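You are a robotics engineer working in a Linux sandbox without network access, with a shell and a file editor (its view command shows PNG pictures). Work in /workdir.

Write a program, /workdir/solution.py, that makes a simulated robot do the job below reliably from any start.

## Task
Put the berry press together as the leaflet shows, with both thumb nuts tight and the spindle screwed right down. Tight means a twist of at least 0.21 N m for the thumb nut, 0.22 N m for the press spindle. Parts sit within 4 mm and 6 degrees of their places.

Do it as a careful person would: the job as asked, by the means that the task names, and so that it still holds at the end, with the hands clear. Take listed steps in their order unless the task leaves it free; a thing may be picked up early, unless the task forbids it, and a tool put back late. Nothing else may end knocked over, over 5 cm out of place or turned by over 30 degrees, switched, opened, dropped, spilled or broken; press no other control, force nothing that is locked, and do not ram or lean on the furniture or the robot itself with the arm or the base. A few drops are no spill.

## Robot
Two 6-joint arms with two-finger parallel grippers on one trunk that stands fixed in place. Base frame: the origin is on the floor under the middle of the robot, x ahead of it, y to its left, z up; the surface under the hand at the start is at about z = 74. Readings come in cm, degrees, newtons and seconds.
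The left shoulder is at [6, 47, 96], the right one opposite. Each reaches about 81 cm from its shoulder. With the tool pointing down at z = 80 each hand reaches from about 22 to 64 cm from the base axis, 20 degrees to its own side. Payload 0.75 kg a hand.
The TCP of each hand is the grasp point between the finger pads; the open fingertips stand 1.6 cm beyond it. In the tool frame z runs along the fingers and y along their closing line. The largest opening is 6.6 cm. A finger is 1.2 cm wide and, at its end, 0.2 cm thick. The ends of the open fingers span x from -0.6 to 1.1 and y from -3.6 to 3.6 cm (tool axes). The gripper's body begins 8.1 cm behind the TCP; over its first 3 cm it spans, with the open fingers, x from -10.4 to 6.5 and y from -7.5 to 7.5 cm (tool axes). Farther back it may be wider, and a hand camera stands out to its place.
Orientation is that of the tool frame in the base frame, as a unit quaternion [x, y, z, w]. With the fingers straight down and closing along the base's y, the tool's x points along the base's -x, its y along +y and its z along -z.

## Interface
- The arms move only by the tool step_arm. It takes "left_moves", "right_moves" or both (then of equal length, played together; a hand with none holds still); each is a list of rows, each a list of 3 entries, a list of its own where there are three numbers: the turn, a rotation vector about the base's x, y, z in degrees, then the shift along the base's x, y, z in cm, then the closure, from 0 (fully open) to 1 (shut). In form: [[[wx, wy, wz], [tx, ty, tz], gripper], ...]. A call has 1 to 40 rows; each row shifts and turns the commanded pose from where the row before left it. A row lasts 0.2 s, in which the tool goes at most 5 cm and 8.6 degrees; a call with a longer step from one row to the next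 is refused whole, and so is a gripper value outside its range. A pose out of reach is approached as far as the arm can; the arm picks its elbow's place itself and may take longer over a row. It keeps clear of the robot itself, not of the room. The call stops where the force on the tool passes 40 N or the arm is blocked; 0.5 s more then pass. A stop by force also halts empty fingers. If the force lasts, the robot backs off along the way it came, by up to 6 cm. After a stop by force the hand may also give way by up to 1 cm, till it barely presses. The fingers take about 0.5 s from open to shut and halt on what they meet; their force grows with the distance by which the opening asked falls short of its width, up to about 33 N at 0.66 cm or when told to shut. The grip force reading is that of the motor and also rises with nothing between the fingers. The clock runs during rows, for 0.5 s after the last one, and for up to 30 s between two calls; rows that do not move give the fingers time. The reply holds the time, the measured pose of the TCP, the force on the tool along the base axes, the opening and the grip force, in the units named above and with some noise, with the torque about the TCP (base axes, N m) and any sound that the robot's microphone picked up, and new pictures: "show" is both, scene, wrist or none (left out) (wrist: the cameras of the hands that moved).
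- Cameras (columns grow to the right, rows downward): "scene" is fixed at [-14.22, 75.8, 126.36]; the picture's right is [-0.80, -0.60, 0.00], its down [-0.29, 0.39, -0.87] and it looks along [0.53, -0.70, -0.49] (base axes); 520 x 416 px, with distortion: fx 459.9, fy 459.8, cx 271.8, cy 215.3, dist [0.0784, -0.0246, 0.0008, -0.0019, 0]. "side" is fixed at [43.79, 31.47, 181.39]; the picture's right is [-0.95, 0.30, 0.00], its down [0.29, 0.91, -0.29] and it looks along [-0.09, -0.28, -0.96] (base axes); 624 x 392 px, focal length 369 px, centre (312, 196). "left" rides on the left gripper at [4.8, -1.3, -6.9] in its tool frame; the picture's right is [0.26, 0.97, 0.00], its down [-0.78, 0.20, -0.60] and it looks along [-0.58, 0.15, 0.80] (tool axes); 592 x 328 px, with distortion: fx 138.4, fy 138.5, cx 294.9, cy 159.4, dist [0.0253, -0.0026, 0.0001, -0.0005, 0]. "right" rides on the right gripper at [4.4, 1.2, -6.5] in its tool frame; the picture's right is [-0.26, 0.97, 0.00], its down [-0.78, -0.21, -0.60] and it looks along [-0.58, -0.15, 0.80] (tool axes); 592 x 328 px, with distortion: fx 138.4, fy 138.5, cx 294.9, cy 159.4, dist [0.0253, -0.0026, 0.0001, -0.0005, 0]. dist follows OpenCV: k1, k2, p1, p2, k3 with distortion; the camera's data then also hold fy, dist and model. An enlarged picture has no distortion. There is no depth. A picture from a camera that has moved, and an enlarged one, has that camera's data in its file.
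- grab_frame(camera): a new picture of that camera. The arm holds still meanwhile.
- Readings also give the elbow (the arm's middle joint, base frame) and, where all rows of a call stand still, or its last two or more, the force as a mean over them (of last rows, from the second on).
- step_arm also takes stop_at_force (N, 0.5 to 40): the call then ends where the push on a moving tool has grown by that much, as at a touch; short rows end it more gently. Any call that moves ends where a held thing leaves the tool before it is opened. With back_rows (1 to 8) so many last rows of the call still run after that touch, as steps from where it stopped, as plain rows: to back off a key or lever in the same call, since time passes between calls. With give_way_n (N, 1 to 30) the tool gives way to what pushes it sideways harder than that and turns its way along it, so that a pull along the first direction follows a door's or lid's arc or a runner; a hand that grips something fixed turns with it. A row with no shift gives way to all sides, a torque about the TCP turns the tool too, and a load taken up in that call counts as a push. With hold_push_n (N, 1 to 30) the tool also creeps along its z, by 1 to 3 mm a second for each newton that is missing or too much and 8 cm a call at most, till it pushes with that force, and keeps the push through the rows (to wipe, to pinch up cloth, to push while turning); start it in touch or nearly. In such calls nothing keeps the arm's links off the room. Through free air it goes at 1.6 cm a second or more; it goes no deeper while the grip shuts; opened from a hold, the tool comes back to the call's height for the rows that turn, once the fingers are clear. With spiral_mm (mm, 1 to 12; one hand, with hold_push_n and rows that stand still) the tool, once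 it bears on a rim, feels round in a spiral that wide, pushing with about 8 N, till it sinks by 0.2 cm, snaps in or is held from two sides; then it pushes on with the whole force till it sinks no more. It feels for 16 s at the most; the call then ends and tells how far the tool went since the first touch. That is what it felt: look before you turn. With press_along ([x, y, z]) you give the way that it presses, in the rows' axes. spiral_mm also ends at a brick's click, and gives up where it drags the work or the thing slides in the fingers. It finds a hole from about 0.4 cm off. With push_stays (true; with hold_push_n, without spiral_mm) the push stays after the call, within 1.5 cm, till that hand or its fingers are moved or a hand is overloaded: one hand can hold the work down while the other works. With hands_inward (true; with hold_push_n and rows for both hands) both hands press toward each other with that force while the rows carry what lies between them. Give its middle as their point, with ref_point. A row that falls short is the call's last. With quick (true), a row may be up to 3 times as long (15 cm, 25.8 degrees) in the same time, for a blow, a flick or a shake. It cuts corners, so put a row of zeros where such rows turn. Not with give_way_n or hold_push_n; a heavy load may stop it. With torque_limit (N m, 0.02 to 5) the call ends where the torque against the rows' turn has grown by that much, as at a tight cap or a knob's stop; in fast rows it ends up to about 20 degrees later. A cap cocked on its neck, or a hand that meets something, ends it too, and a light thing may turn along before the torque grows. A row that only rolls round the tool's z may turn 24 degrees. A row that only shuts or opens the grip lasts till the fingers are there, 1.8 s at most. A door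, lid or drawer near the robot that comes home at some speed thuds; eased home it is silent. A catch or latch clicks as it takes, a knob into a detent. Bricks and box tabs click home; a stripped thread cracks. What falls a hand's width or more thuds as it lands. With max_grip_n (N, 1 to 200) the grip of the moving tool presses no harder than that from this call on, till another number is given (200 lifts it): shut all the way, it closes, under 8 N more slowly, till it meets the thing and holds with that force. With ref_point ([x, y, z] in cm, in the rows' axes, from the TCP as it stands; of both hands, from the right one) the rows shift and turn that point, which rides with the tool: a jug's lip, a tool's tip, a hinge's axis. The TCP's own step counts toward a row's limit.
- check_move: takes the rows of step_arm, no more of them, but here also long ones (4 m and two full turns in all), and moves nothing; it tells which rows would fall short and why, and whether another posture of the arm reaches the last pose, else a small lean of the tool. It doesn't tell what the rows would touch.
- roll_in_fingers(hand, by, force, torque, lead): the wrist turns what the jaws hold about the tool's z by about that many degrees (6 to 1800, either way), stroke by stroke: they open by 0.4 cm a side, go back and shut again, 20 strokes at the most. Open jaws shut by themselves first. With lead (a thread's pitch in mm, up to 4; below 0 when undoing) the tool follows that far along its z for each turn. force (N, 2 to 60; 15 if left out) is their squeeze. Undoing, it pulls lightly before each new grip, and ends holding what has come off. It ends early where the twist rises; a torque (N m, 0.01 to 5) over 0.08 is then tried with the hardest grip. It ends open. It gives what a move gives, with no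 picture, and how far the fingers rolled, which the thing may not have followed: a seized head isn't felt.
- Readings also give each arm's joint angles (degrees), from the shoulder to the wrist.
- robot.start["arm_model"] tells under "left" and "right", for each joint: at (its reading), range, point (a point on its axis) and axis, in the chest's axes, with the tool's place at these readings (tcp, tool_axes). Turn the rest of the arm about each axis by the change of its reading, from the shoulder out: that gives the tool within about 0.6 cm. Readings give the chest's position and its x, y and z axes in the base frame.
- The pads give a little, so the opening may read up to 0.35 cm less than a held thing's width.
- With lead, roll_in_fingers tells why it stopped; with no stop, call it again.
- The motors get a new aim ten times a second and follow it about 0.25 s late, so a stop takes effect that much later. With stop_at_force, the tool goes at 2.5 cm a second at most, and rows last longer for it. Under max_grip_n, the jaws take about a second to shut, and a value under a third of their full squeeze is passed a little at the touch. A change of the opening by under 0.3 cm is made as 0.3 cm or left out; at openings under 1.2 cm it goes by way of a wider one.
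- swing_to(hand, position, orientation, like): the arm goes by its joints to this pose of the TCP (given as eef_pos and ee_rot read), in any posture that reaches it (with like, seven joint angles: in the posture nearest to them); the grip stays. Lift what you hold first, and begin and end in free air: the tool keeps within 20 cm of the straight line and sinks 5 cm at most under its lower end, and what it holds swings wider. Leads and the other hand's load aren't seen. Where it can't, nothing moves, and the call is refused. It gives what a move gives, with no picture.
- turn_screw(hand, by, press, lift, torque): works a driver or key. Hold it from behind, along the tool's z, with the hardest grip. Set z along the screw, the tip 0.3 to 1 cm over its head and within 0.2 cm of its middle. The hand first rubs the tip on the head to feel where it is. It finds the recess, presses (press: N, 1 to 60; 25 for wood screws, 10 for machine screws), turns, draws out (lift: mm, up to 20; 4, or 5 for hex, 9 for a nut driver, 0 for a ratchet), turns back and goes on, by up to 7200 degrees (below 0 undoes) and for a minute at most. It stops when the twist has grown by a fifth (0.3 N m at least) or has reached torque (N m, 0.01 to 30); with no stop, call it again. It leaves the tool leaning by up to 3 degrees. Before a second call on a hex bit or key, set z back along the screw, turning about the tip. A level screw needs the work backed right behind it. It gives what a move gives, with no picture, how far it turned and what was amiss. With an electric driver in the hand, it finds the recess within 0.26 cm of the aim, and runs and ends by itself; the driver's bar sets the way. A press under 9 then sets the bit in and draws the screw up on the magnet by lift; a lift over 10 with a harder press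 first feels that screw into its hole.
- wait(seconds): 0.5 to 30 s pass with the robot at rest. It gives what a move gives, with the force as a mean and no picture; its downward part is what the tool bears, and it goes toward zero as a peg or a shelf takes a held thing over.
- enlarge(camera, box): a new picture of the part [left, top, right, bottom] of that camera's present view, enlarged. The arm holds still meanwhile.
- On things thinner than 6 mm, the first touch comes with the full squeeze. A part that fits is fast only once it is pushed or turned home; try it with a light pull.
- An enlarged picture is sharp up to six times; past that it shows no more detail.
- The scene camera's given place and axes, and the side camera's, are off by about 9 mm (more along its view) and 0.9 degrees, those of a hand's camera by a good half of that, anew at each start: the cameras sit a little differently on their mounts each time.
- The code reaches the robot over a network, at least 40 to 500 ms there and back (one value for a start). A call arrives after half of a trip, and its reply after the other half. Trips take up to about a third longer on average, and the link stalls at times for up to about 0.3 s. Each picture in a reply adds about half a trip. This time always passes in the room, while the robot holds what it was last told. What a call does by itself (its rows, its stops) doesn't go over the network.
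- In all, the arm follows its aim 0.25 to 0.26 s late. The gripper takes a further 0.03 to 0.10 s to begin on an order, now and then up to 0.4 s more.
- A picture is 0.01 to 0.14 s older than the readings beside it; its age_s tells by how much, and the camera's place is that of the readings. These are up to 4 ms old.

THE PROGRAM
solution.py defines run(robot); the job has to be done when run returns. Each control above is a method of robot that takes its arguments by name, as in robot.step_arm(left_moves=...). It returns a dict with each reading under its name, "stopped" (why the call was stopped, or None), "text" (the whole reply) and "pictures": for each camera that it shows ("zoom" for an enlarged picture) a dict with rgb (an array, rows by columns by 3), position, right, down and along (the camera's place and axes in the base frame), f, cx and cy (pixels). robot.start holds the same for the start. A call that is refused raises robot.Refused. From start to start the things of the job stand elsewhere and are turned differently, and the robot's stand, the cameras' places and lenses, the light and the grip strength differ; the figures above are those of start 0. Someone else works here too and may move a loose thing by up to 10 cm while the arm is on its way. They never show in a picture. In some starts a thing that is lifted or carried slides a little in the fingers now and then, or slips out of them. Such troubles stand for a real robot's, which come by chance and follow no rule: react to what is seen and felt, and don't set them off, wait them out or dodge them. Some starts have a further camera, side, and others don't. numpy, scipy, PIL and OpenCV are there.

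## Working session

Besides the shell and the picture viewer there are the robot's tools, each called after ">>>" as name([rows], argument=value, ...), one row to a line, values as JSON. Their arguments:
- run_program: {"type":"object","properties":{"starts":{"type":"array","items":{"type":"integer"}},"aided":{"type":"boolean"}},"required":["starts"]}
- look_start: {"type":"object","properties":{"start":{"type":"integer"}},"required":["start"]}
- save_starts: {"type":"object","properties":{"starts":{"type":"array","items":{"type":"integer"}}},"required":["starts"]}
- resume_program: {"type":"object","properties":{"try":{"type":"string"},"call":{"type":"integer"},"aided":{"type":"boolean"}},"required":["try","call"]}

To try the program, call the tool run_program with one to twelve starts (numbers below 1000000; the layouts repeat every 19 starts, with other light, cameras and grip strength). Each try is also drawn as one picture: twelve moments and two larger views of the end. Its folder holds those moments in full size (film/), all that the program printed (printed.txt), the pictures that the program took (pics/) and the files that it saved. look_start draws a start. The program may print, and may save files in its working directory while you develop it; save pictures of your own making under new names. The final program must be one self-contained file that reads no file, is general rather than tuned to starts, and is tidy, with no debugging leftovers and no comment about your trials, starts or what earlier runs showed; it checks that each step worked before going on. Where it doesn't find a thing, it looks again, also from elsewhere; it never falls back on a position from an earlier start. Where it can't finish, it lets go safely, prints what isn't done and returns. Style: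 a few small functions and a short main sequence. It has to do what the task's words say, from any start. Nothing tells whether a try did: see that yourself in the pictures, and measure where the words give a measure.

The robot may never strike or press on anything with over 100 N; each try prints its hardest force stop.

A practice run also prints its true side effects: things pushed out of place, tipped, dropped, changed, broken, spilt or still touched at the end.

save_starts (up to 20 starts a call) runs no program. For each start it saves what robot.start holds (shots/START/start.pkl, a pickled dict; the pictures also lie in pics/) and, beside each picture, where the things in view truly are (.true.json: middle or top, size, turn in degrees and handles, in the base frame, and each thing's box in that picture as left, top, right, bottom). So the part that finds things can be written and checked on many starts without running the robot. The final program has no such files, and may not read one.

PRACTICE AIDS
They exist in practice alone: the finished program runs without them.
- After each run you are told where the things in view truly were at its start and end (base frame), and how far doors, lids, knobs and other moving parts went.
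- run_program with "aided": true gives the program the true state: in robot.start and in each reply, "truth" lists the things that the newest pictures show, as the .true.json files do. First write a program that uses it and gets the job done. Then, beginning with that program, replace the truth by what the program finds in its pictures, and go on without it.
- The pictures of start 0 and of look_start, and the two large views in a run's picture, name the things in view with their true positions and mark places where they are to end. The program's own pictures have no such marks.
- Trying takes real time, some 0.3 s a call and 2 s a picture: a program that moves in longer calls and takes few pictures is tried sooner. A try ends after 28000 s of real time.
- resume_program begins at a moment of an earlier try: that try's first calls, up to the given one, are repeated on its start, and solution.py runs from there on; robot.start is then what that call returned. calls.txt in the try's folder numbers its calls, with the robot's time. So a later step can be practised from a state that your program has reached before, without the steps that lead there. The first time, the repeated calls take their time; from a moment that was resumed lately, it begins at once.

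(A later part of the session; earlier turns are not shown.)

```bash
cd /workdir/dev; cat core.py world.py
```

```text
from collections import namedtuple

import cv2
import numpy as np
from scipy.spatial import cKDTree
from scipy.spatial.transform import Rotation


# ------------------------------------------------------------------ poses (4 x 4; cm and degrees)

def shift(x=0., y=0., z=0.):
    T = np.eye(4)
    T[:3, 3] = x, y, z
    return T


def motion(steps):
    """Poses from steps: a shift and a rotation vector."""
    steps = np.array(steps, float)
    T = np.tile(np.eye(4), steps.shape[:-1] + (1, 1))
    T[..., :3, :3] = Rotation.from_rotvec(steps[..., 3:], degrees=True).as_matrix()
    T[..., :3, 3] = steps[..., :3]
    return T


def turn(axis, angles):
    """Turns about the x (0), y (1) or z (2) axis."""
    c, s = np.cos(np.radians(angles)), np.sin(np.radians(angles))
    i, j = (axis + 1) % 3, (axis + 2) % 3
    T = np.tile(np.eye(4), np.shape(angles) + (1, 1))
    T[..., i, i], T[..., i, j], T[..., j, i], T[..., j, j] = c, -s, s, c
    return T


def rx(angles): return turn(0, angles)
def ry(angles): return turn(1, angles)
def rz(angles): return turn(2, angles)


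inv, norm = np.linalg.inv, np.linalg.norm
UP = np.array([0., 0., 1.])


def unit(v):
    return v / (norm(v, axis=-1, keepdims=True) + 1e-12)


def carry(T, points):
    return np.asarray(points, float) @ np.swapaxes(T[..., :3, :3], -1, -2) + (T[:3, 3] if T.ndim == 2 else T[..., None, :3, 3])


def gap(A, B):
    """The step (world axes) from pose A to pose B."""
    between = Rotation.from_matrix(B[..., :3, :3] @ np.swapaxes(A[..., :3, :3], -1, -2))
    return np.concatenate([B[..., :3, 3] - A[..., :3, 3], between.as_rotvec(degrees=True)], -1)


def nudge(T, steps):
    """Pose T after steps in world axes."""
    U = motion(steps) @ T
    U[..., :3, 3] = T[..., :3, 3] + np.asarray(steps)[..., :3]
    return U


def lean(T):
    """Angle between a pose's z and the vertical."""
    return np.degrees(np.arccos(np.clip(T[..., 2, 2], -1, 1)))


def heading(T):
    return np.degrees(np.arctan2(T[1, 0] - T[0, 1], T[0, 0] + T[1, 1]))


def grid(*axes):
    return np.stack(np.meshgrid(*axes, indexing='ij'), -1).reshape(-1, len(axes))


def span(half, step):
    n = int(np.ceil(half / step - 1e-9))
    return np.arange(-n, n + 1) * step


def spread(shifts, turns, frame=shift()):
    """Covariance of a step with these deviations along and about a frame's axes."""
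    change = gap(shift(), frame @ motion(np.eye(6) / 100) @ inv(frame)).T * 100
    return change * np.r_[np.ones(3) * shifts, np.ones(3) * turns] ** 2 @ change.T


# ------------------------------------------------------------------ shapes

COLOUR = dict(  # of a side, of a top
    oak=((180, 130, 80), (225, 185, 130)), beech=((190, 155, 110), (230, 200, 150)), board=((110, 85, 65), (135, 100, 82)), table=((88, 112, 94),) * 2,
    blue=((45, 60, 75), (90, 112, 138)), steel=((65, 68, 70), (215, 215, 215)), brass=((160, 125, 35), (230, 195, 80)),
    dark=((40, 40, 42),) * 2, hole=((40, 28, 20),) * 2, rod=((100, 88, 80),) * 2, bright=((205, 205, 208),) * 2,
    mirror=((205, 195, 185),) * 2, shade=((50, 58, 68),) * 2)


class Solid:
    """A convex body spanned over a stack of rings of points."""

    def __init__(self, stuff, rings, smooth=False):
        rings = np.asarray(rings, float)
        self.stuff, self.points = stuff, rings.reshape(-1, 3)
        self.centre = self.points.mean(0)
        self.radius = norm(self.points - self.centre, axis=1).max()
        after = np.roll(rings, -1, 1)
        sides = np.cross(after[1:] - rings[:-1], rings[1:] - after[:-1])
        caps = np.cross(rings[[0, -1]], after[[0, -1]]).sum(1)
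        normals = unit(np.vstack([sides.reshape(-1, 3), caps]))
        on = np.vstack([rings[:-1].reshape(-1, 3), rings[[0, -1], 0]])
        self.normals = normals * np.sign(((on - self.centre) * normals).sum(1))[:, None]
        self.offsets = (self.normals * on).sum(1)
        m, n = rings.shape[:2]
        face = np.arange((m - 1) * n).reshape(m - 1, n)
        below, above = np.vstack([np.full(n, face.size), face]), np.vstack([face, np.full(n, face.size + 1)])
        self.a = np.vstack([self.points, rings[:-1].reshape(-1, 3)])
        self.b = np.vstack([after.reshape(-1, 3), rings[1:].reshape(-1, 3)])
        self.faces = np.c_[np.r_[below.ravel(), face.ravel()], np.r_[above.ravel(), np.roll(face, 1, 1).ravel()]]
        self.crease = np.r_[np.ones(m * n, bool), np.full(face.size, not smooth)]


def block(stuff, levels, at=shift()):
    """levels: (half x, half y, z) from the bottom up."""
    return Solid(stuff, carry(at, [[(x, y, z), (-x, y, z), (-x, -y, z), (x, -y, z)] for x, y, z in levels]))


def box(stuff, xs, ys, zs):
    return block(stuff, [(np.ptp(xs) / 2, np.ptp(ys) / 2, z) for z in zs], shift(np.mean(xs), np.mean(ys)))


def lathe(stuff, levels, at=shift(), n=24):
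    """levels: (radius, z) from the bottom up."""
    a, k = np.arange(n) * 2 * np.pi / n, 2 / (1 + np.cos(np.pi / n))
    return Solid(stuff, carry(at, [np.c_[k * r * np.cos(a), k * r * np.sin(a), np.full(n, z)] for r, z in levels]), True)


def rounded(stuff, x, y, z0, z1, r):
    """A block whose edges are so round that only its outline shows."""
    corner = np.radians(np.repeat([0, 90, 180, 270], 3) + np.tile([0, 45, 90], 4))
    inner = np.repeat([(1, 1), (-1, 1), (-1, -1), (1, -1)], 3, axis=0) * [x - r, y - r]
    levels = [(0.1, z0), (0.7, z0 + 0.3 * r), (1, z0 + r), (1, z1 - r), (0.7, z1 - 0.3 * r), (0.1, z1)]
    solid = Solid(stuff, [np.c_[inner + k * r * np.c_[np.cos(corner), np.sin(corner)], np.full(12, z)] for k, z in levels])
    solid.crease[:] = False
    return solid


def ring(stuff, profile, n=8):
    """A ring of n straight walls with this cross-section (distance from the axis, z)."""
    t = np.tan(np.pi / n)
    return [Solid(stuff, carry(rz(360 * k / n), [[(r, s * t * r, z) for r, z in profile] for s in (-1, 1)])) for k in range(n)]


class Model:
    """Solids that move together, with their edges (from a to b) and a cloud of points along these."""

    def __init__(self, solids):
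        self.solids = solids
        self.a, self.b, self.crease = (np.concatenate([getattr(s, k) for s in solids]) for k in ('a', 'b', 'crease'))
        self.normals = np.concatenate([s.normals[s.faces] for s in solids])
        self.centres, self.radii = np.array([s.centre for s in solids]), np.array([s.radius for s in solids])
        dense = np.vstack([np.linspace(a, b, int(norm(b - a) / 0.4) + 2) for a, b in zip(self.a, self.b)])
        self.cloud = dense[np.unique(np.round(dense / 0.5), axis=0, return_index=True)[1]]
        self.low, self.high = self.a.min(0), self.a.max(0)
        self.middle, self.corners = (self.low + self.high) / 2, grid(*np.c_[self.low, self.high])


def cast(scene, eye, rays):
    """Depth, colour, index in the scene (a list of model and pose) and gloss of what each ray from the eye meets first."""
    depth, colour, which, glossy = np.full(len(rays), 1e3), np.zeros((len(rays), 3)), np.full(len(rays), -1), np.zeros(len(rays), bool)
    for index, (model, T) in enumerate(scene):
        origin, ways = carry(inv(T), eye), rays @ T[:3, :3]
        to = model.centres - origin
        near = (to * to).sum(1) - (ways @ to.T) ** 2 < model.radii ** 2
        for k in np.flatnonzero(near.any(0)):
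            solid, i = model.solids[k], np.flatnonzero(near[:, k])
            slope = ways[i] @ solid.normals.T
            t = (solid.offsets - solid.normals @ origin) / np.where(slope == 0, 1e-9, slope)
            entries = np.where(slope < 0, t, -1e9)
            entry = entries.max(1)
            hit = (entry < np.where(slope >= 0, t, 1e9).min(1)) & (entry > 0) & (entry < depth[i] - 1e-4)
            lit = np.clip(solid.normals[entries[hit].argmax(1)] @ T[2, :3], 0, 1) ** 4
            i = i[hit]
            depth[i], which[i], colour[i], glossy[i] = entry[hit], index, np.c_[1 - lit, lit] @ COLOUR[solid.stuff], solid.stuff in ('brass', 'mirror')
    return depth, colour, which, glossy


# ------------------------------------------------------------------ edges in pictures

Edges = namedtuple('Edges', 'thing point along step')


def balance(across):
    """Weights by which edges of each direction count about alike, however long they are."""
    way = np.round(np.arctan2(across[:, 1], across[:, 0]) * 6 / np.pi).astype(int) % 6
    weight = (np.bincount(way)[way] + len(way) / 20 + 2) ** -0.7
    return weight / weight.sum()


class View:
    """A picture without distortion. `read` is the camera's pose as given, `pose` as believed."""

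    def __init__(self, picture):
        self.f = np.array([picture['f'], picture.get('fy', picture['f'])])
        self.c = np.array([picture['cx'], picture['cy']]) - 0.5
        rgb = np.ascontiguousarray(picture['rgb'])
        self.size, valid = np.array(rgb.shape[1::-1]), np.ones(rgb.shape[:2], np.uint8)
        if picture.get('dist') is not None:
            K = np.array([[self.f[0], 0, self.c[0]], [0, self.f[1], self.c[1]], [0, 0, 1]])
            maps = cv2.initUndistortRectifyMap(K, np.array(picture['dist'], float), None, K, tuple(self.size), cv2.CV_32FC1)
            rgb = cv2.remap(rgb, *maps, cv2.INTER_CUBIC, borderMode=cv2.BORDER_REPLICATE)
            valid = cv2.remap(valid, *maps, cv2.INTER_NEAREST)
        self.valid = cv2.erode(np.pad(valid, 1), np.ones((7, 7)))
        self.rgb, self.maps = cv2.GaussianBlur(rgb.astype(np.float32), (0, 0), 0.8), {}
        self.read = shift(*picture['position'])
        self.read[:3, :3] = Rotation.from_matrix(np.c_[picture['right'], picture['down'], picture['along']]).as_matrix()
        self.pose = self.read

    def project(self, points):
        p = carry(inv(self.pose), points)
        return p[..., :2] / np.maximum(p[..., 2:], 0.05) * self.f + self.c

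    def rays(self, pixels):
        return unit(np.c_[(pixels - self.c) / self.f, np.ones(len(pixels))]) @ self.pose[:3, :3].T

    def inside(self, pixels):
        u, v = np.clip(pixels + 1.5, 0, self.size + 1).astype(int).T
        return self.valid[v, u] > 0

    def colours(self, pixels):
        return cv2.remap(self.rgb, pixels.astype(np.float32), None, cv2.INTER_LINEAR, borderMode=cv2.BORDER_REPLICATE)

    def frame(self, points, most):
        """The box to enlarge, by `most` times at the most, so that it holds these points."""
        pixels = np.clip(self.project(points), 0, self.size)
        half = self.size / 2 * np.clip(((np.ptp(pixels, axis=0) + 16) / self.size).max(), 1 / most, 1)
        middle = np.clip((pixels.min(0) + pixels.max(0)) / 2, half, self.size - half)
        return np.round(np.r_[middle - half, middle + half]).astype(int).tolist()

    def across(self, point, along):
        """The normals of edges in the picture."""
        return unit(self.project(point + 0.01 * along) - self.project(point))[:, ::-1] * [1, -1]

    def outline(self, scene, wanted, spacing=4):
        """Points on the visible edges of the wanted things, with the step of colour to be expected at each.

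        The picture supplies the brightness of what is glossy, and the colour of what lies far behind an edge."""
        eye, found = self.pose[:3, 3], []
        for index in wanted:
            model, T = scene[index]
            front = np.einsum('efk,ek->ef', model.normals, carry(inv(T), eye) - model.a) > 0
            edge = np.where(model.crease, front.any(1), front[:, 0] != front[:, 1])
            a, b = carry(T, model.a[edge]), carry(T, model.b[edge])
            depth = np.maximum(((a + b) / 2 - eye) @ self.pose[:3, 2], 4)
            length = np.minimum(norm(self.project(a) - self.project(b), axis=1), 2 * norm(a - b, axis=1) * self.f[0] / depth)
            total = np.r_[0, np.cumsum(length)]
            marks = np.arange(spacing / 2, total[-1], spacing)
            k = np.searchsorted(total, marks) - 1
            found.append((np.full(len(k), index), a[k] + ((marks - total[k]) / length[k])[:, None] * (b - a)[k], unit(b - a)[k]))
        thing, point, along = (np.concatenate(x) for x in zip(*found))
        keep = self.inside(self.project(point)) & ((point - eye) @ self.pose[:3, 2] > 3.5)
        thing, point, along = thing[keep], point[keep], along[keep]
        pixel, across = self.project(point), self.across(point, along)
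        beside = np.vstack([self.rays(pixel + s * across) for s in (-0.05, 0.05, -1.2, 1.2)])
        depth, colour, which, glossy = (x.reshape(4, len(point), *x.shape[1:]) for x in cast(scene, eye, beside))
        distance = norm(point - eye, axis=1)
        aside = np.array([[-1], [1], [-1], [1]]) * np.where(glossy, 1 + 0.15 * self.f[0] / distance, 6)
        seen = self.colours(pixel + aside[..., None] * across) if len(point) else colour
        colour[glossy] *= np.clip(seen[glossy, :1] / colour[glossy, :1], 0.3, 1.3)
        colour = np.where(((which <= 0) & (depth > distance + 12))[..., None], seen, colour)
        step = colour[1] - colour[0]
        keep = (np.abs(depth[:2].min(0) - distance) < 0.15) & (norm(step, axis=1) > 18)
        keep &= norm(step - colour[3] + colour[2], axis=1) < 0.6 * norm(step, axis=1)
        return Edges(thing[keep], point[keep], along[keep], step[keep])

    def match(self, edges, reach):
        """For each edge point: the normal, how many pixels along it the picture has that edge, and a weight."""
        across = self.across(edges.point, edges.along)
        comb = grid(np.arange(-reach - 2, reach + 3), [-1.3, 0, 1.3])
        pixels = self.project(edges.point)[:, None] + comb @ np.stack([across, across[:, ::-1] * [1, -1]], 1)
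        colour = self.colours(pixels).reshape(len(across), -1, 3, 3).mean(2)
        change = np.einsum('ntc,nc->nt', colour[:, 2:] - colour[:, :-2], unit(edges.step))
        strength = 2 * change / (colour[:, 2:] + colour[:, :-2] + 60).mean(2)
        worth = np.minimum(strength[:, 1:-1], 0.5) * (change[:, 1:-1] >= change[:, :-2]) * (change[:, 1:-1] > change[:, 2:])
        t = np.arange(-reach, reach + 1)
        i, k = np.arange(len(across)), (worth * np.exp(-(t / reach) ** 2)).argmax(1)
        before, peak, after = change[i, k], change[i, k + 1], change[i, k + 2]
        miss = t[k] + np.clip(0.5 * (before - after) / np.minimum(before - 2 * peak + after, -1e-6), -0.5, 0.5)
        return across, miss, np.clip((worth[i, k] - 0.05) / 0.2, 0, 1)

    def pull(self, point, across, frame):
        """Pixels that edge points move along their normals per step in a frame's axes."""
        p = carry(inv(self.pose), point)
        g = across * self.f / p[:, 2:]
        way = np.c_[g, -(g * p[:, :2]).sum(1) / p[:, 2]] @ self.pose[:3, :3].T @ frame[:3, :3]
        return np.c_[way, np.radians(np.cross(carry(inv(frame), point), way))]

    def edge_map(self, tint, sector, scale):
        """A shrunken map of how strong a step of this tint and direction is near each pixel."""
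        if (tint, scale) not in self.maps:
            small = cv2.resize(self.rgb, None, fx=scale, fy=scale, interpolation=cv2.INTER_AREA)
            tinted, level = small @ unit(np.array(tint, np.float32)), 4 * small.mean(2) + 120
            self.maps[tint, scale] = [cv2.Sobel(tinted, -1, *d) / level for d in ((1, 0), (0, 1))]
        if (tint, sector, scale) not in self.maps:
            (gx, gy), c, s = self.maps[tint, scale], float(np.cos(sector * np.pi / 8)), float(np.sin(sector * np.pi / 8))
            strength = np.clip((gx * c + gy * s - 1.2 * np.abs(gy * c - gx * s)) * 1000, 0, 255).astype(np.uint8)
            self.maps[tint, sector, scale] = np.pad(cv2.GaussianBlur(cv2.dilate(strength, np.ones((3, 3))), (3, 3), 0.7), 1)
        return self.maps[tint, sector, scale]

    def rate(self, edges, moves, slack):
        """How well the edges lie on the picture's, to within `slack` pixels, after each of the moves."""
        if not len(edges.point):
            return np.zeros(len(moves))
        across, scale = self.across(edges.point, edges.along), min(1., 2. / slack)
        sectors = np.round(np.arctan2(across[:, 1], across[:, 0]) * 8 / np.pi) % 16
        tints = np.round(edges.step / np.abs(edges.step).max(1, keepdims=True))
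        keys, key_of = np.unique(np.c_[tints, sectors].astype(int), axis=0, return_inverse=True)
        maps = np.array([self.edge_map(tuple(key[:3]), key[3], scale) for key in keys])
        K = np.diag([*self.f * scale, 1])
        K[:2, 2] = (self.c + 0.5) * scale + 1
        cameras = (K @ (inv(self.pose) @ moves)[:, :3]).astype(np.float32)
        points, weights, scores = np.c_[edges.point, np.ones(len(across))].T.astype(np.float32), np.float32(balance(across) / 255), []
        for chunk in np.array_split(cameras, 1 + len(moves) * len(across) // 200000):
            p = chunk @ points
            u, v = (np.clip(p[:, i] / np.maximum(p[:, 2], 0.1), 0, maps.shape[2 - i] - 1).astype(np.int32) for i in (0, 1))
            scores.append(maps[key_of.ravel(), v, u] @ weights)
        return np.concatenate(scores)
from core import *


# ------------------------------------------------------------------ the press
# The world's frame has its origin on the board, where the middle of the press's base belongs.

BOARD_X, BOARD_Y, TABLE_Z = (-19, 11), (-39, 39), -1.2
RACK = [shift(-7.5 + 7 * i, 17 + 5.5 * j) @ rz(-90) for j in range(4) for i in range(2)]
POST_STANDS = [shift(7.5, 20), shift(7.5, 28)]
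HOLDER = shift(5, -33)
RODS = [shift(y=8.6), shift(y=-8.6)]
ROD_TOP, BEAM_TOP = 16.4, 15


def base_solids():
    """The tray with its pockets, the rods on their blocks and the spout."""
    solids = [lathe('shade', [(7.09, 0.3), (7.09, 2.02)], n=32), lathe('blue', [(3.63, 1.9), (3.63, 2.03)])]
    solids += ring('blue', [(6.87, 0.3), (7.19, 0.3), (7.19, 2.51), (6.87, 2.51)], 32)
    solids += ring('steel', [(5.25, 2), (5.76, 2), (5.76, 3.81), (5.37, 3.81), (5.25, 3.56)])
    solids += ring('steel', [(3.33, 2), (3.75, 2), (3.75, 3.56), (3.63, 3.81), (3.33, 3.81)])
    c, s = np.cos(np.pi / 8), np.sin(np.pi / 8)
    wedge = [[(w / s, 0, z), (5.4, (w - 5.4 * s) / c, z), (5.4, (5.4 * s - w) / c, z)] for w, z in ((1.29, 2), (1.29, 3.56), (1.41, 3.81))]
    solids += [Solid('steel', carry(rz(22.5 + 45 * k), wedge)) for k in range(8)]
    for rod in RODS:
        solids += [block('blue', [(2.14, 1.78, 0), (2.14, 1.78, 1.95)], rod), lathe('rod', [(0.39, 1.95), (0.39, 15.05)], rod, 16),
                   lathe('bright', [(0.39, 15.05), (0.39, 16.15), (0.3, ROD_TOP)], rod, 16)]
    return solids + [box('blue', (-9.97, -7.1), (-1.11, 1.11), (1.13, 2.07))]


def rack_solids():
    """The staves' racks and the spindle's holder."""
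    return [lathe('oak', [(1.7, 0), (1.7, 3.2)], HOLDER), lathe('hole', [(0.7, 3.1), (0.7, 3.205)], HOLDER),
            *(block('oak', [(1.3, 1.85, 0), (1.3, 1.85, 1.38)], slot) for slot in RACK),
            *(block('hole', [(0.75, 1.3, 1.3), (0.75, 1.3, 1.385)], slot) for slot in RACK)]


STANDS = Model(rack_solids())
BOARD = Model([box('board', BOARD_X, BOARD_Y, (TABLE_Z, 0))])
TABLE = Model([box('table', (-150, 150), (-200, 200), (-3, TABLE_Z))])
PLATFORM = Model([box('dark', (-20, 18), (-60, 60), (77.5, 83.5))])  # the robot's own, in its base frame
GROUND = [(TABLE, shift()), (BOARD, shift()), (STANDS, shift())]


def floor_at(points):
    """Height of the board or the table under these points."""
    x, y = points[..., 0], points[..., 1]
    return np.where((x > BOARD_X[0]) & (x < BOARD_X[1]) & (np.abs(y) < BOARD_Y[1]), 0, TABLE_Z)


# ------------------------------------------------------------------ the gripper (tool axes)

PAD_X, TIP_Z, WIDEST = 0.3, 1.65, 6.6
BODY = [((-1.8, 2.3), (-7.5, 7.5), (-10.7, -8.1)), ((-2.9, 3.5), (-5, 5), (-10.7, -9.7)),  # rail and its plate,
        ((2.5, 6.3), (-2.6, 2.6), (-10.8, -6.6)), ((-10.4, 0), (-2.4, 2.4), (-15.5, -8.8)),  # the two cameras,
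        ((-3, 3), (-3, 3), (-24, -10))]                                                    # the wrist
BODY_MODEL = Model([box('dark', *limits) for limits in BODY])
LIMB = Model([box('dark', (-5, 5), (-4, 4), (-5, 33))])


def finger(side):
    """Its end, and the rest."""
    rings = [[(x, side * y, z) for x, y in ((x0, inner), (x1, inner), (x1, outer), (x0, outer))] for x0, x1, inner, outer, z in
             ((-0.2, 0.81, 0, 0.115, TIP_Z), (-1.98, 1.9, 0.49, 2.28, -3.52), (-2.6, 3.2, 0.6, 2.9, -5), (-2.4, 3, 0.6, 2.9, -8.1))]
    return Model([Solid('dark', rings[:2])]), Model([Solid('dark', rings[1:3]), Solid('dark', rings[2:])])


FINGERS = [(finger(side)[piece], side) for piece in (0, 1) for side in (1, -1)]


def gripper_room(points, opening):
    """About how far points (tool axes) are from the gripper; its body counts as 5 mm larger."""
    x, y, z = points[..., 0], np.abs(points[..., 1]), points[..., 2]
    back, out = np.minimum(TIP_Z - z, 6.5), y - opening / 2
    room = np.maximum(np.maximum(np.abs(z + 3.2) - 4.85, np.abs(x - PAD_X) - 0.6 - 0.2 * back - 0.02 * back ** 2), np.maximum(-out, out - 0.2 - 0.38 * back))
    for (x0, x1), (_, y1), (z0, z1) in BODY:
        room = np.minimum(room, np.maximum(np.maximum(np.maximum(x0 - x, x - x1), np.maximum(z0 - z, z - z1)), y - y1) - 0.5)
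    return room


def open_room(points):
    """How far points are from the board, the table and the leaflet that leans behind them."""
    x, y, z = np.moveaxis(points, -1, 0)
    return np.minimum(z - floor_at(points), 13.5 + 0.55 * z + 2 * np.maximum(-26 - y, 0) - x)


def tool_room(tools, openings, cloud):
    """The least distance from the gripper to its surroundings, for each tool pose."""
    openings = np.broadcast_to(openings, len(tools))
    tips = grid([-0.3, 0.9], [-0.5, 0.5], [TIP_Z]) * np.c_[np.ones(len(tools)), openings + 0.4, np.ones(len(tools))][:, None]
    room = np.minimum(open_room(carry(tools, tips)).min(1), open_room(carry(tools, BODY_MODEL.a[:, :3])).min(1) - 0.3)
    for i, (tool, opening) in enumerate(zip(tools, openings)):
        if room[i] > 0:
            points = (cloud - tool[:3, 3]) @ tool[:3, :3]
            near = points[(points[:, 2] < 3) & (np.abs(points[:, 1]) < 9)]
            room[i] = gripper_room(near, opening).min(initial=room[i])
    return room


# ------------------------------------------------------------------ the parts


class Spot:
    """Where a part is let go (on the base or in the world), how far it slides down to get there, and how little that is liked.

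    turns: the ways in which it may be turned there, if these are more than its look-alikes."""

    def __init__(self, place, rise=0., cost=0., on=None, turns=None):
        self.place, self.rise, self.cost, self.on, self.turns = place, rise, cost, on, turns

    @property
    def pose(self):
        return self.on.pose @ self.place if self.on else self.place


PLAY = 0.8  # the fingers open this much wider than what they take


class Kind:
    """A sort of part: its shape, how often it repeats in a turn, how it rests on a flat, and its grasps.

    rests: (turn, cost of putting it down so; None: never). holds: (frame whose y is the closing line, width, its distance past the TCP, cost)."""

    def __init__(self, name, weight, solids, repeats, rests, holds):
        self.name, self.weight, self.model, self.round = name, weight, Model(solids), repeats > 2
        inner = [(s.centre + 0.75 * (point - s.centre), s.stuff) for s in solids if s.stuff != 'hole' for point in Model([s]).cloud]
        self.samples, stuffs = map(np.array, zip(*(inner[int(k)] for k in np.linspace(0, len(inner) - 1, 60))))
        self.stuffs, self.stuff_of = np.unique(stuffs, return_inverse=True)
        self.foot = self.model.corners * [0.85, 0.85, 0] * (name in ('hoop', 'beam'))
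        self.turns = rz(np.arange(repeats) * 360 / repeats)
        self.rests = [self.grounded(T) for T, _ in rests]
        self.parks = [(self.grounded(T), cost) for T, cost in rests if cost is not None]
        grasps = [(tool, width, cost) for frame, width, depth, cost in holds for tool in frame @ ry(np.arange(0, 360, 7.5)) @ shift(-PAD_X, 0, -depth)
                  if gripper_room(carry(inv(tool), self.model.cloud), width + 0.3).min() > 0.1]
        self.grasps, self.widths, self.costs = map(np.array, zip(*grasps))

    def grounded(self, T):
        return shift(z=-carry(T, self.model.a)[:, 2].min()) @ T

    def nearest(self, pose, to):
        """Of the poses that look the same as `pose`, the one that is turned most like `to`."""
        if not self.round:
            alike = pose @ self.turns
            return alike[np.einsum('nij,ij->n', alike[:, :3, :3], to[:3, :3]).argmax()]
        return pose @ rz(heading(inv(pose) @ to))


def bore(radius, height, at=shift()):
    return lathe('hole', [(radius, -0.005), (radius, height + 0.005)], at, 16)


STAVE = Kind('stave', 0.2, [block('oak', [(0.7, 1.25, 0), (0.7, 1.25, 6.38)]), block('oak', [(0.38, 1.25, 6.38), (0.38, 1.25, 7.65), (0.13, 1.05, 8.2)])],
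             2, [(shift(), 2), (rx(90), None), (ry(90), None)],
             [(shift(z=5.6) @ rz(90), 1.4, 0.8, 0), (shift(z=7.2) @ rz(90), 0.76, 1.0, 0.5), (shift(z=5.6), 2.5, 0.8, 0.3), (shift(z=7.0), 2.5, 1.0, 0.6)])
HOOP = Kind('hoop', 0.5, ring('steel', [(4.94, 0), (5.47, 0), (5.47, 1.6), (4.94, 1.6)]) + [box('steel', (s * 5.4, s * 8.07), (-0.68, 0.68), (0, 1.6)) for s in (-1, 1)],
            2, [(shift(), 0)], [(shift(x, 0, 0.95), 1.36, 1.05, 0) for x in (-6.7, 6.7)])
RAM = Kind('ram', 0.6, [lathe('beech', [(2.85, 0), (3.19, 0.34), (3.19, 1.4)], n=32), lathe('beech', [(1.2, 1.4), (1.2, 9.5)])],
           24, [(shift(), 0), (ry(102), None)], [(shift(z=8.2), 2.4, 0.7, 0), (shift(z=6), 2.4, 0.7, 0.3)])
POST = Kind('post', 0.3, [lathe('oak', [(1.2, 0), (1.2, 11)]), bore(0.44, 11)],
            24, [(shift(), 0), (ry(90), None)], [(shift(z=z), 2.4, 0.4, cost) for z, cost in ((9.5, 0.3), (7.5, 0), (5.5, 0.1))])
BEAM = Kind('beam', 4.6, [box('blue', (-1.6, 1.6), (-10.2, 10.2), (0, 2)), bore(0.65, 2)] + [bore(0.47, 2, rod) for rod in RODS],
            2, [(shift(), 0), (ry(90), None)],
            [(shift(0, y, 1.1) @ rz(90), 3.2, 0.9, (y / 2) ** 2) for y in span(4, 2)] + [(shift(z=1.5) @ rz(90), 3.2, 1.05, 2)]
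            + [(shift(x, 0, 1) @ rx(90), 2, 0.9, 0) for x in (-0.7, 0.7)])
NUT = Kind('nut', 0.2, [lathe('brass', [(0.78, 0), (0.78, 0.5)]), lathe('brass', [(1.42, 0.5), (1.42, 1.6)]), bore(0.4, 1.6)],
           24, [(shift(), 0), (ry(90), 3), (ry(180), None)], [(shift(z=1.05), 2.84, 1.0, 0)])
SPINDLE = Kind('spindle', 0.5, [rounded('beech', 3.2, 0.79, 5.2, 7, 0.33), lathe('mirror', [(1.1, 3.05), (1.1, 5.2)]),
                           lathe('bright', [(0.3, 0), (0.59, 0.68), (0.59, 3.05)], n=16)],
               2, [(rx(90), 1)], [(shift(z=6.2), 1.5, 0.95, 0), (shift(z=3.6) @ rz(90), 2.2, 0.9, 0.3)]
               + [(shift(x, 0, 6.1) @ rx(90), 1.8, 1.1, 1) for x in (-2.5, 2.5)])

BASE = Kind('base', 0, base_solids(), 1, [],  # it is pulled by the outer wall of a pocket, and pushed at its rim with empty fingers
            [(rz(way) @ shift(5.45, 0, 3.1) @ ry(tilt) @ rz(flip), 0.6 + tilt / 50, 0.95, tilt / 15) for way, tilt, flip in grid([135, 180, 225], [0, 15], [-90, 90])]
            + [(rz(way) @ shift(8.3, 0, 1.2) @ rx(tilt), 0, TIP_Z, 0) for way, tilt in grid([130, 145, 215, 230], [-25, 0, 25])])

SEATS = {  # on the base, in the leaflet's order: poses, and how far the part slides down
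    STAVE: ([rz(45 * k) @ shift(4.5, 0, 2) for k in range(8)], 1.8),
    HOOP: ([shift(z=8.38)], 1.8),
    RAM: ([shift(z=2)], 8.2),
    POST: ([rod @ shift(z=2) for rod in RODS], ROD_TOP - 2),
    BEAM: ([shift(z=BEAM_TOP - 2)], ROD_TOP - BEAM_TOP + 2),
    NUT: ([rod @ shift(z=ROD_TOP - 0.6) for rod in RODS], 0.6),
    SPINDLE: ([shift(z=BEAM_TOP - 1.4)], 1.4)}
THREADS = {NUT: (0.15, BEAM_TOP), SPINDLE: (0.175, BEAM_TOP - 3)}  # the pitch, and the height at which the part is tight
ANY_WAY = rz(np.arange(0, 360, 15))
SOCKETS = {STAVE: [Spot(slot, 1.4) for slot in RACK], SPINDLE: [Spot(HOLDER @ shift(z=0.15), 3.05, turns=ANY_WAY)]}


class Part:
    """doubt: the covariance of a step in the part's own axes. stray: the step by which a running fit has moved it.

    seat: its spot in the press, once it is there."""

    def __init__(self, kind, pose, doubt):
        self.kind, self.pose, self.doubt, self.stray, self.seat = kind, pose, 0, np.zeros(6), None
        self.loosen(doubt)

    def loosen(self, doubt):
        told = np.r_[np.ones(5), not self.kind.round]
        self.doubt = (self.doubt + doubt) * np.outer(told, told)

    @property
    def middle(self):
        return carry(self.pose, self.kind.model.middle)

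    @property
    def corners(self):
        return carry(self.pose, self.kind.model.corners)

    @property
    def cloud(self):
        return carry(self.pose, self.kind.model.cloud)

    def strayed_from(self, pose):
        return norm(self.corners - carry(pose, self.kind.model.corners), axis=1).max()

    def depth_in(self, spots):
        """How far the part reaches into one of these spots."""
        feet = [(self.pose[:3, 3] - spot.pose[:3, 3], spot.rise) for spot in spots if lean(self.pose) < 25]
        return max([0] + [rise - z for (x, y, z), rise in feet if np.hypot(x, y) < 1.2])
```

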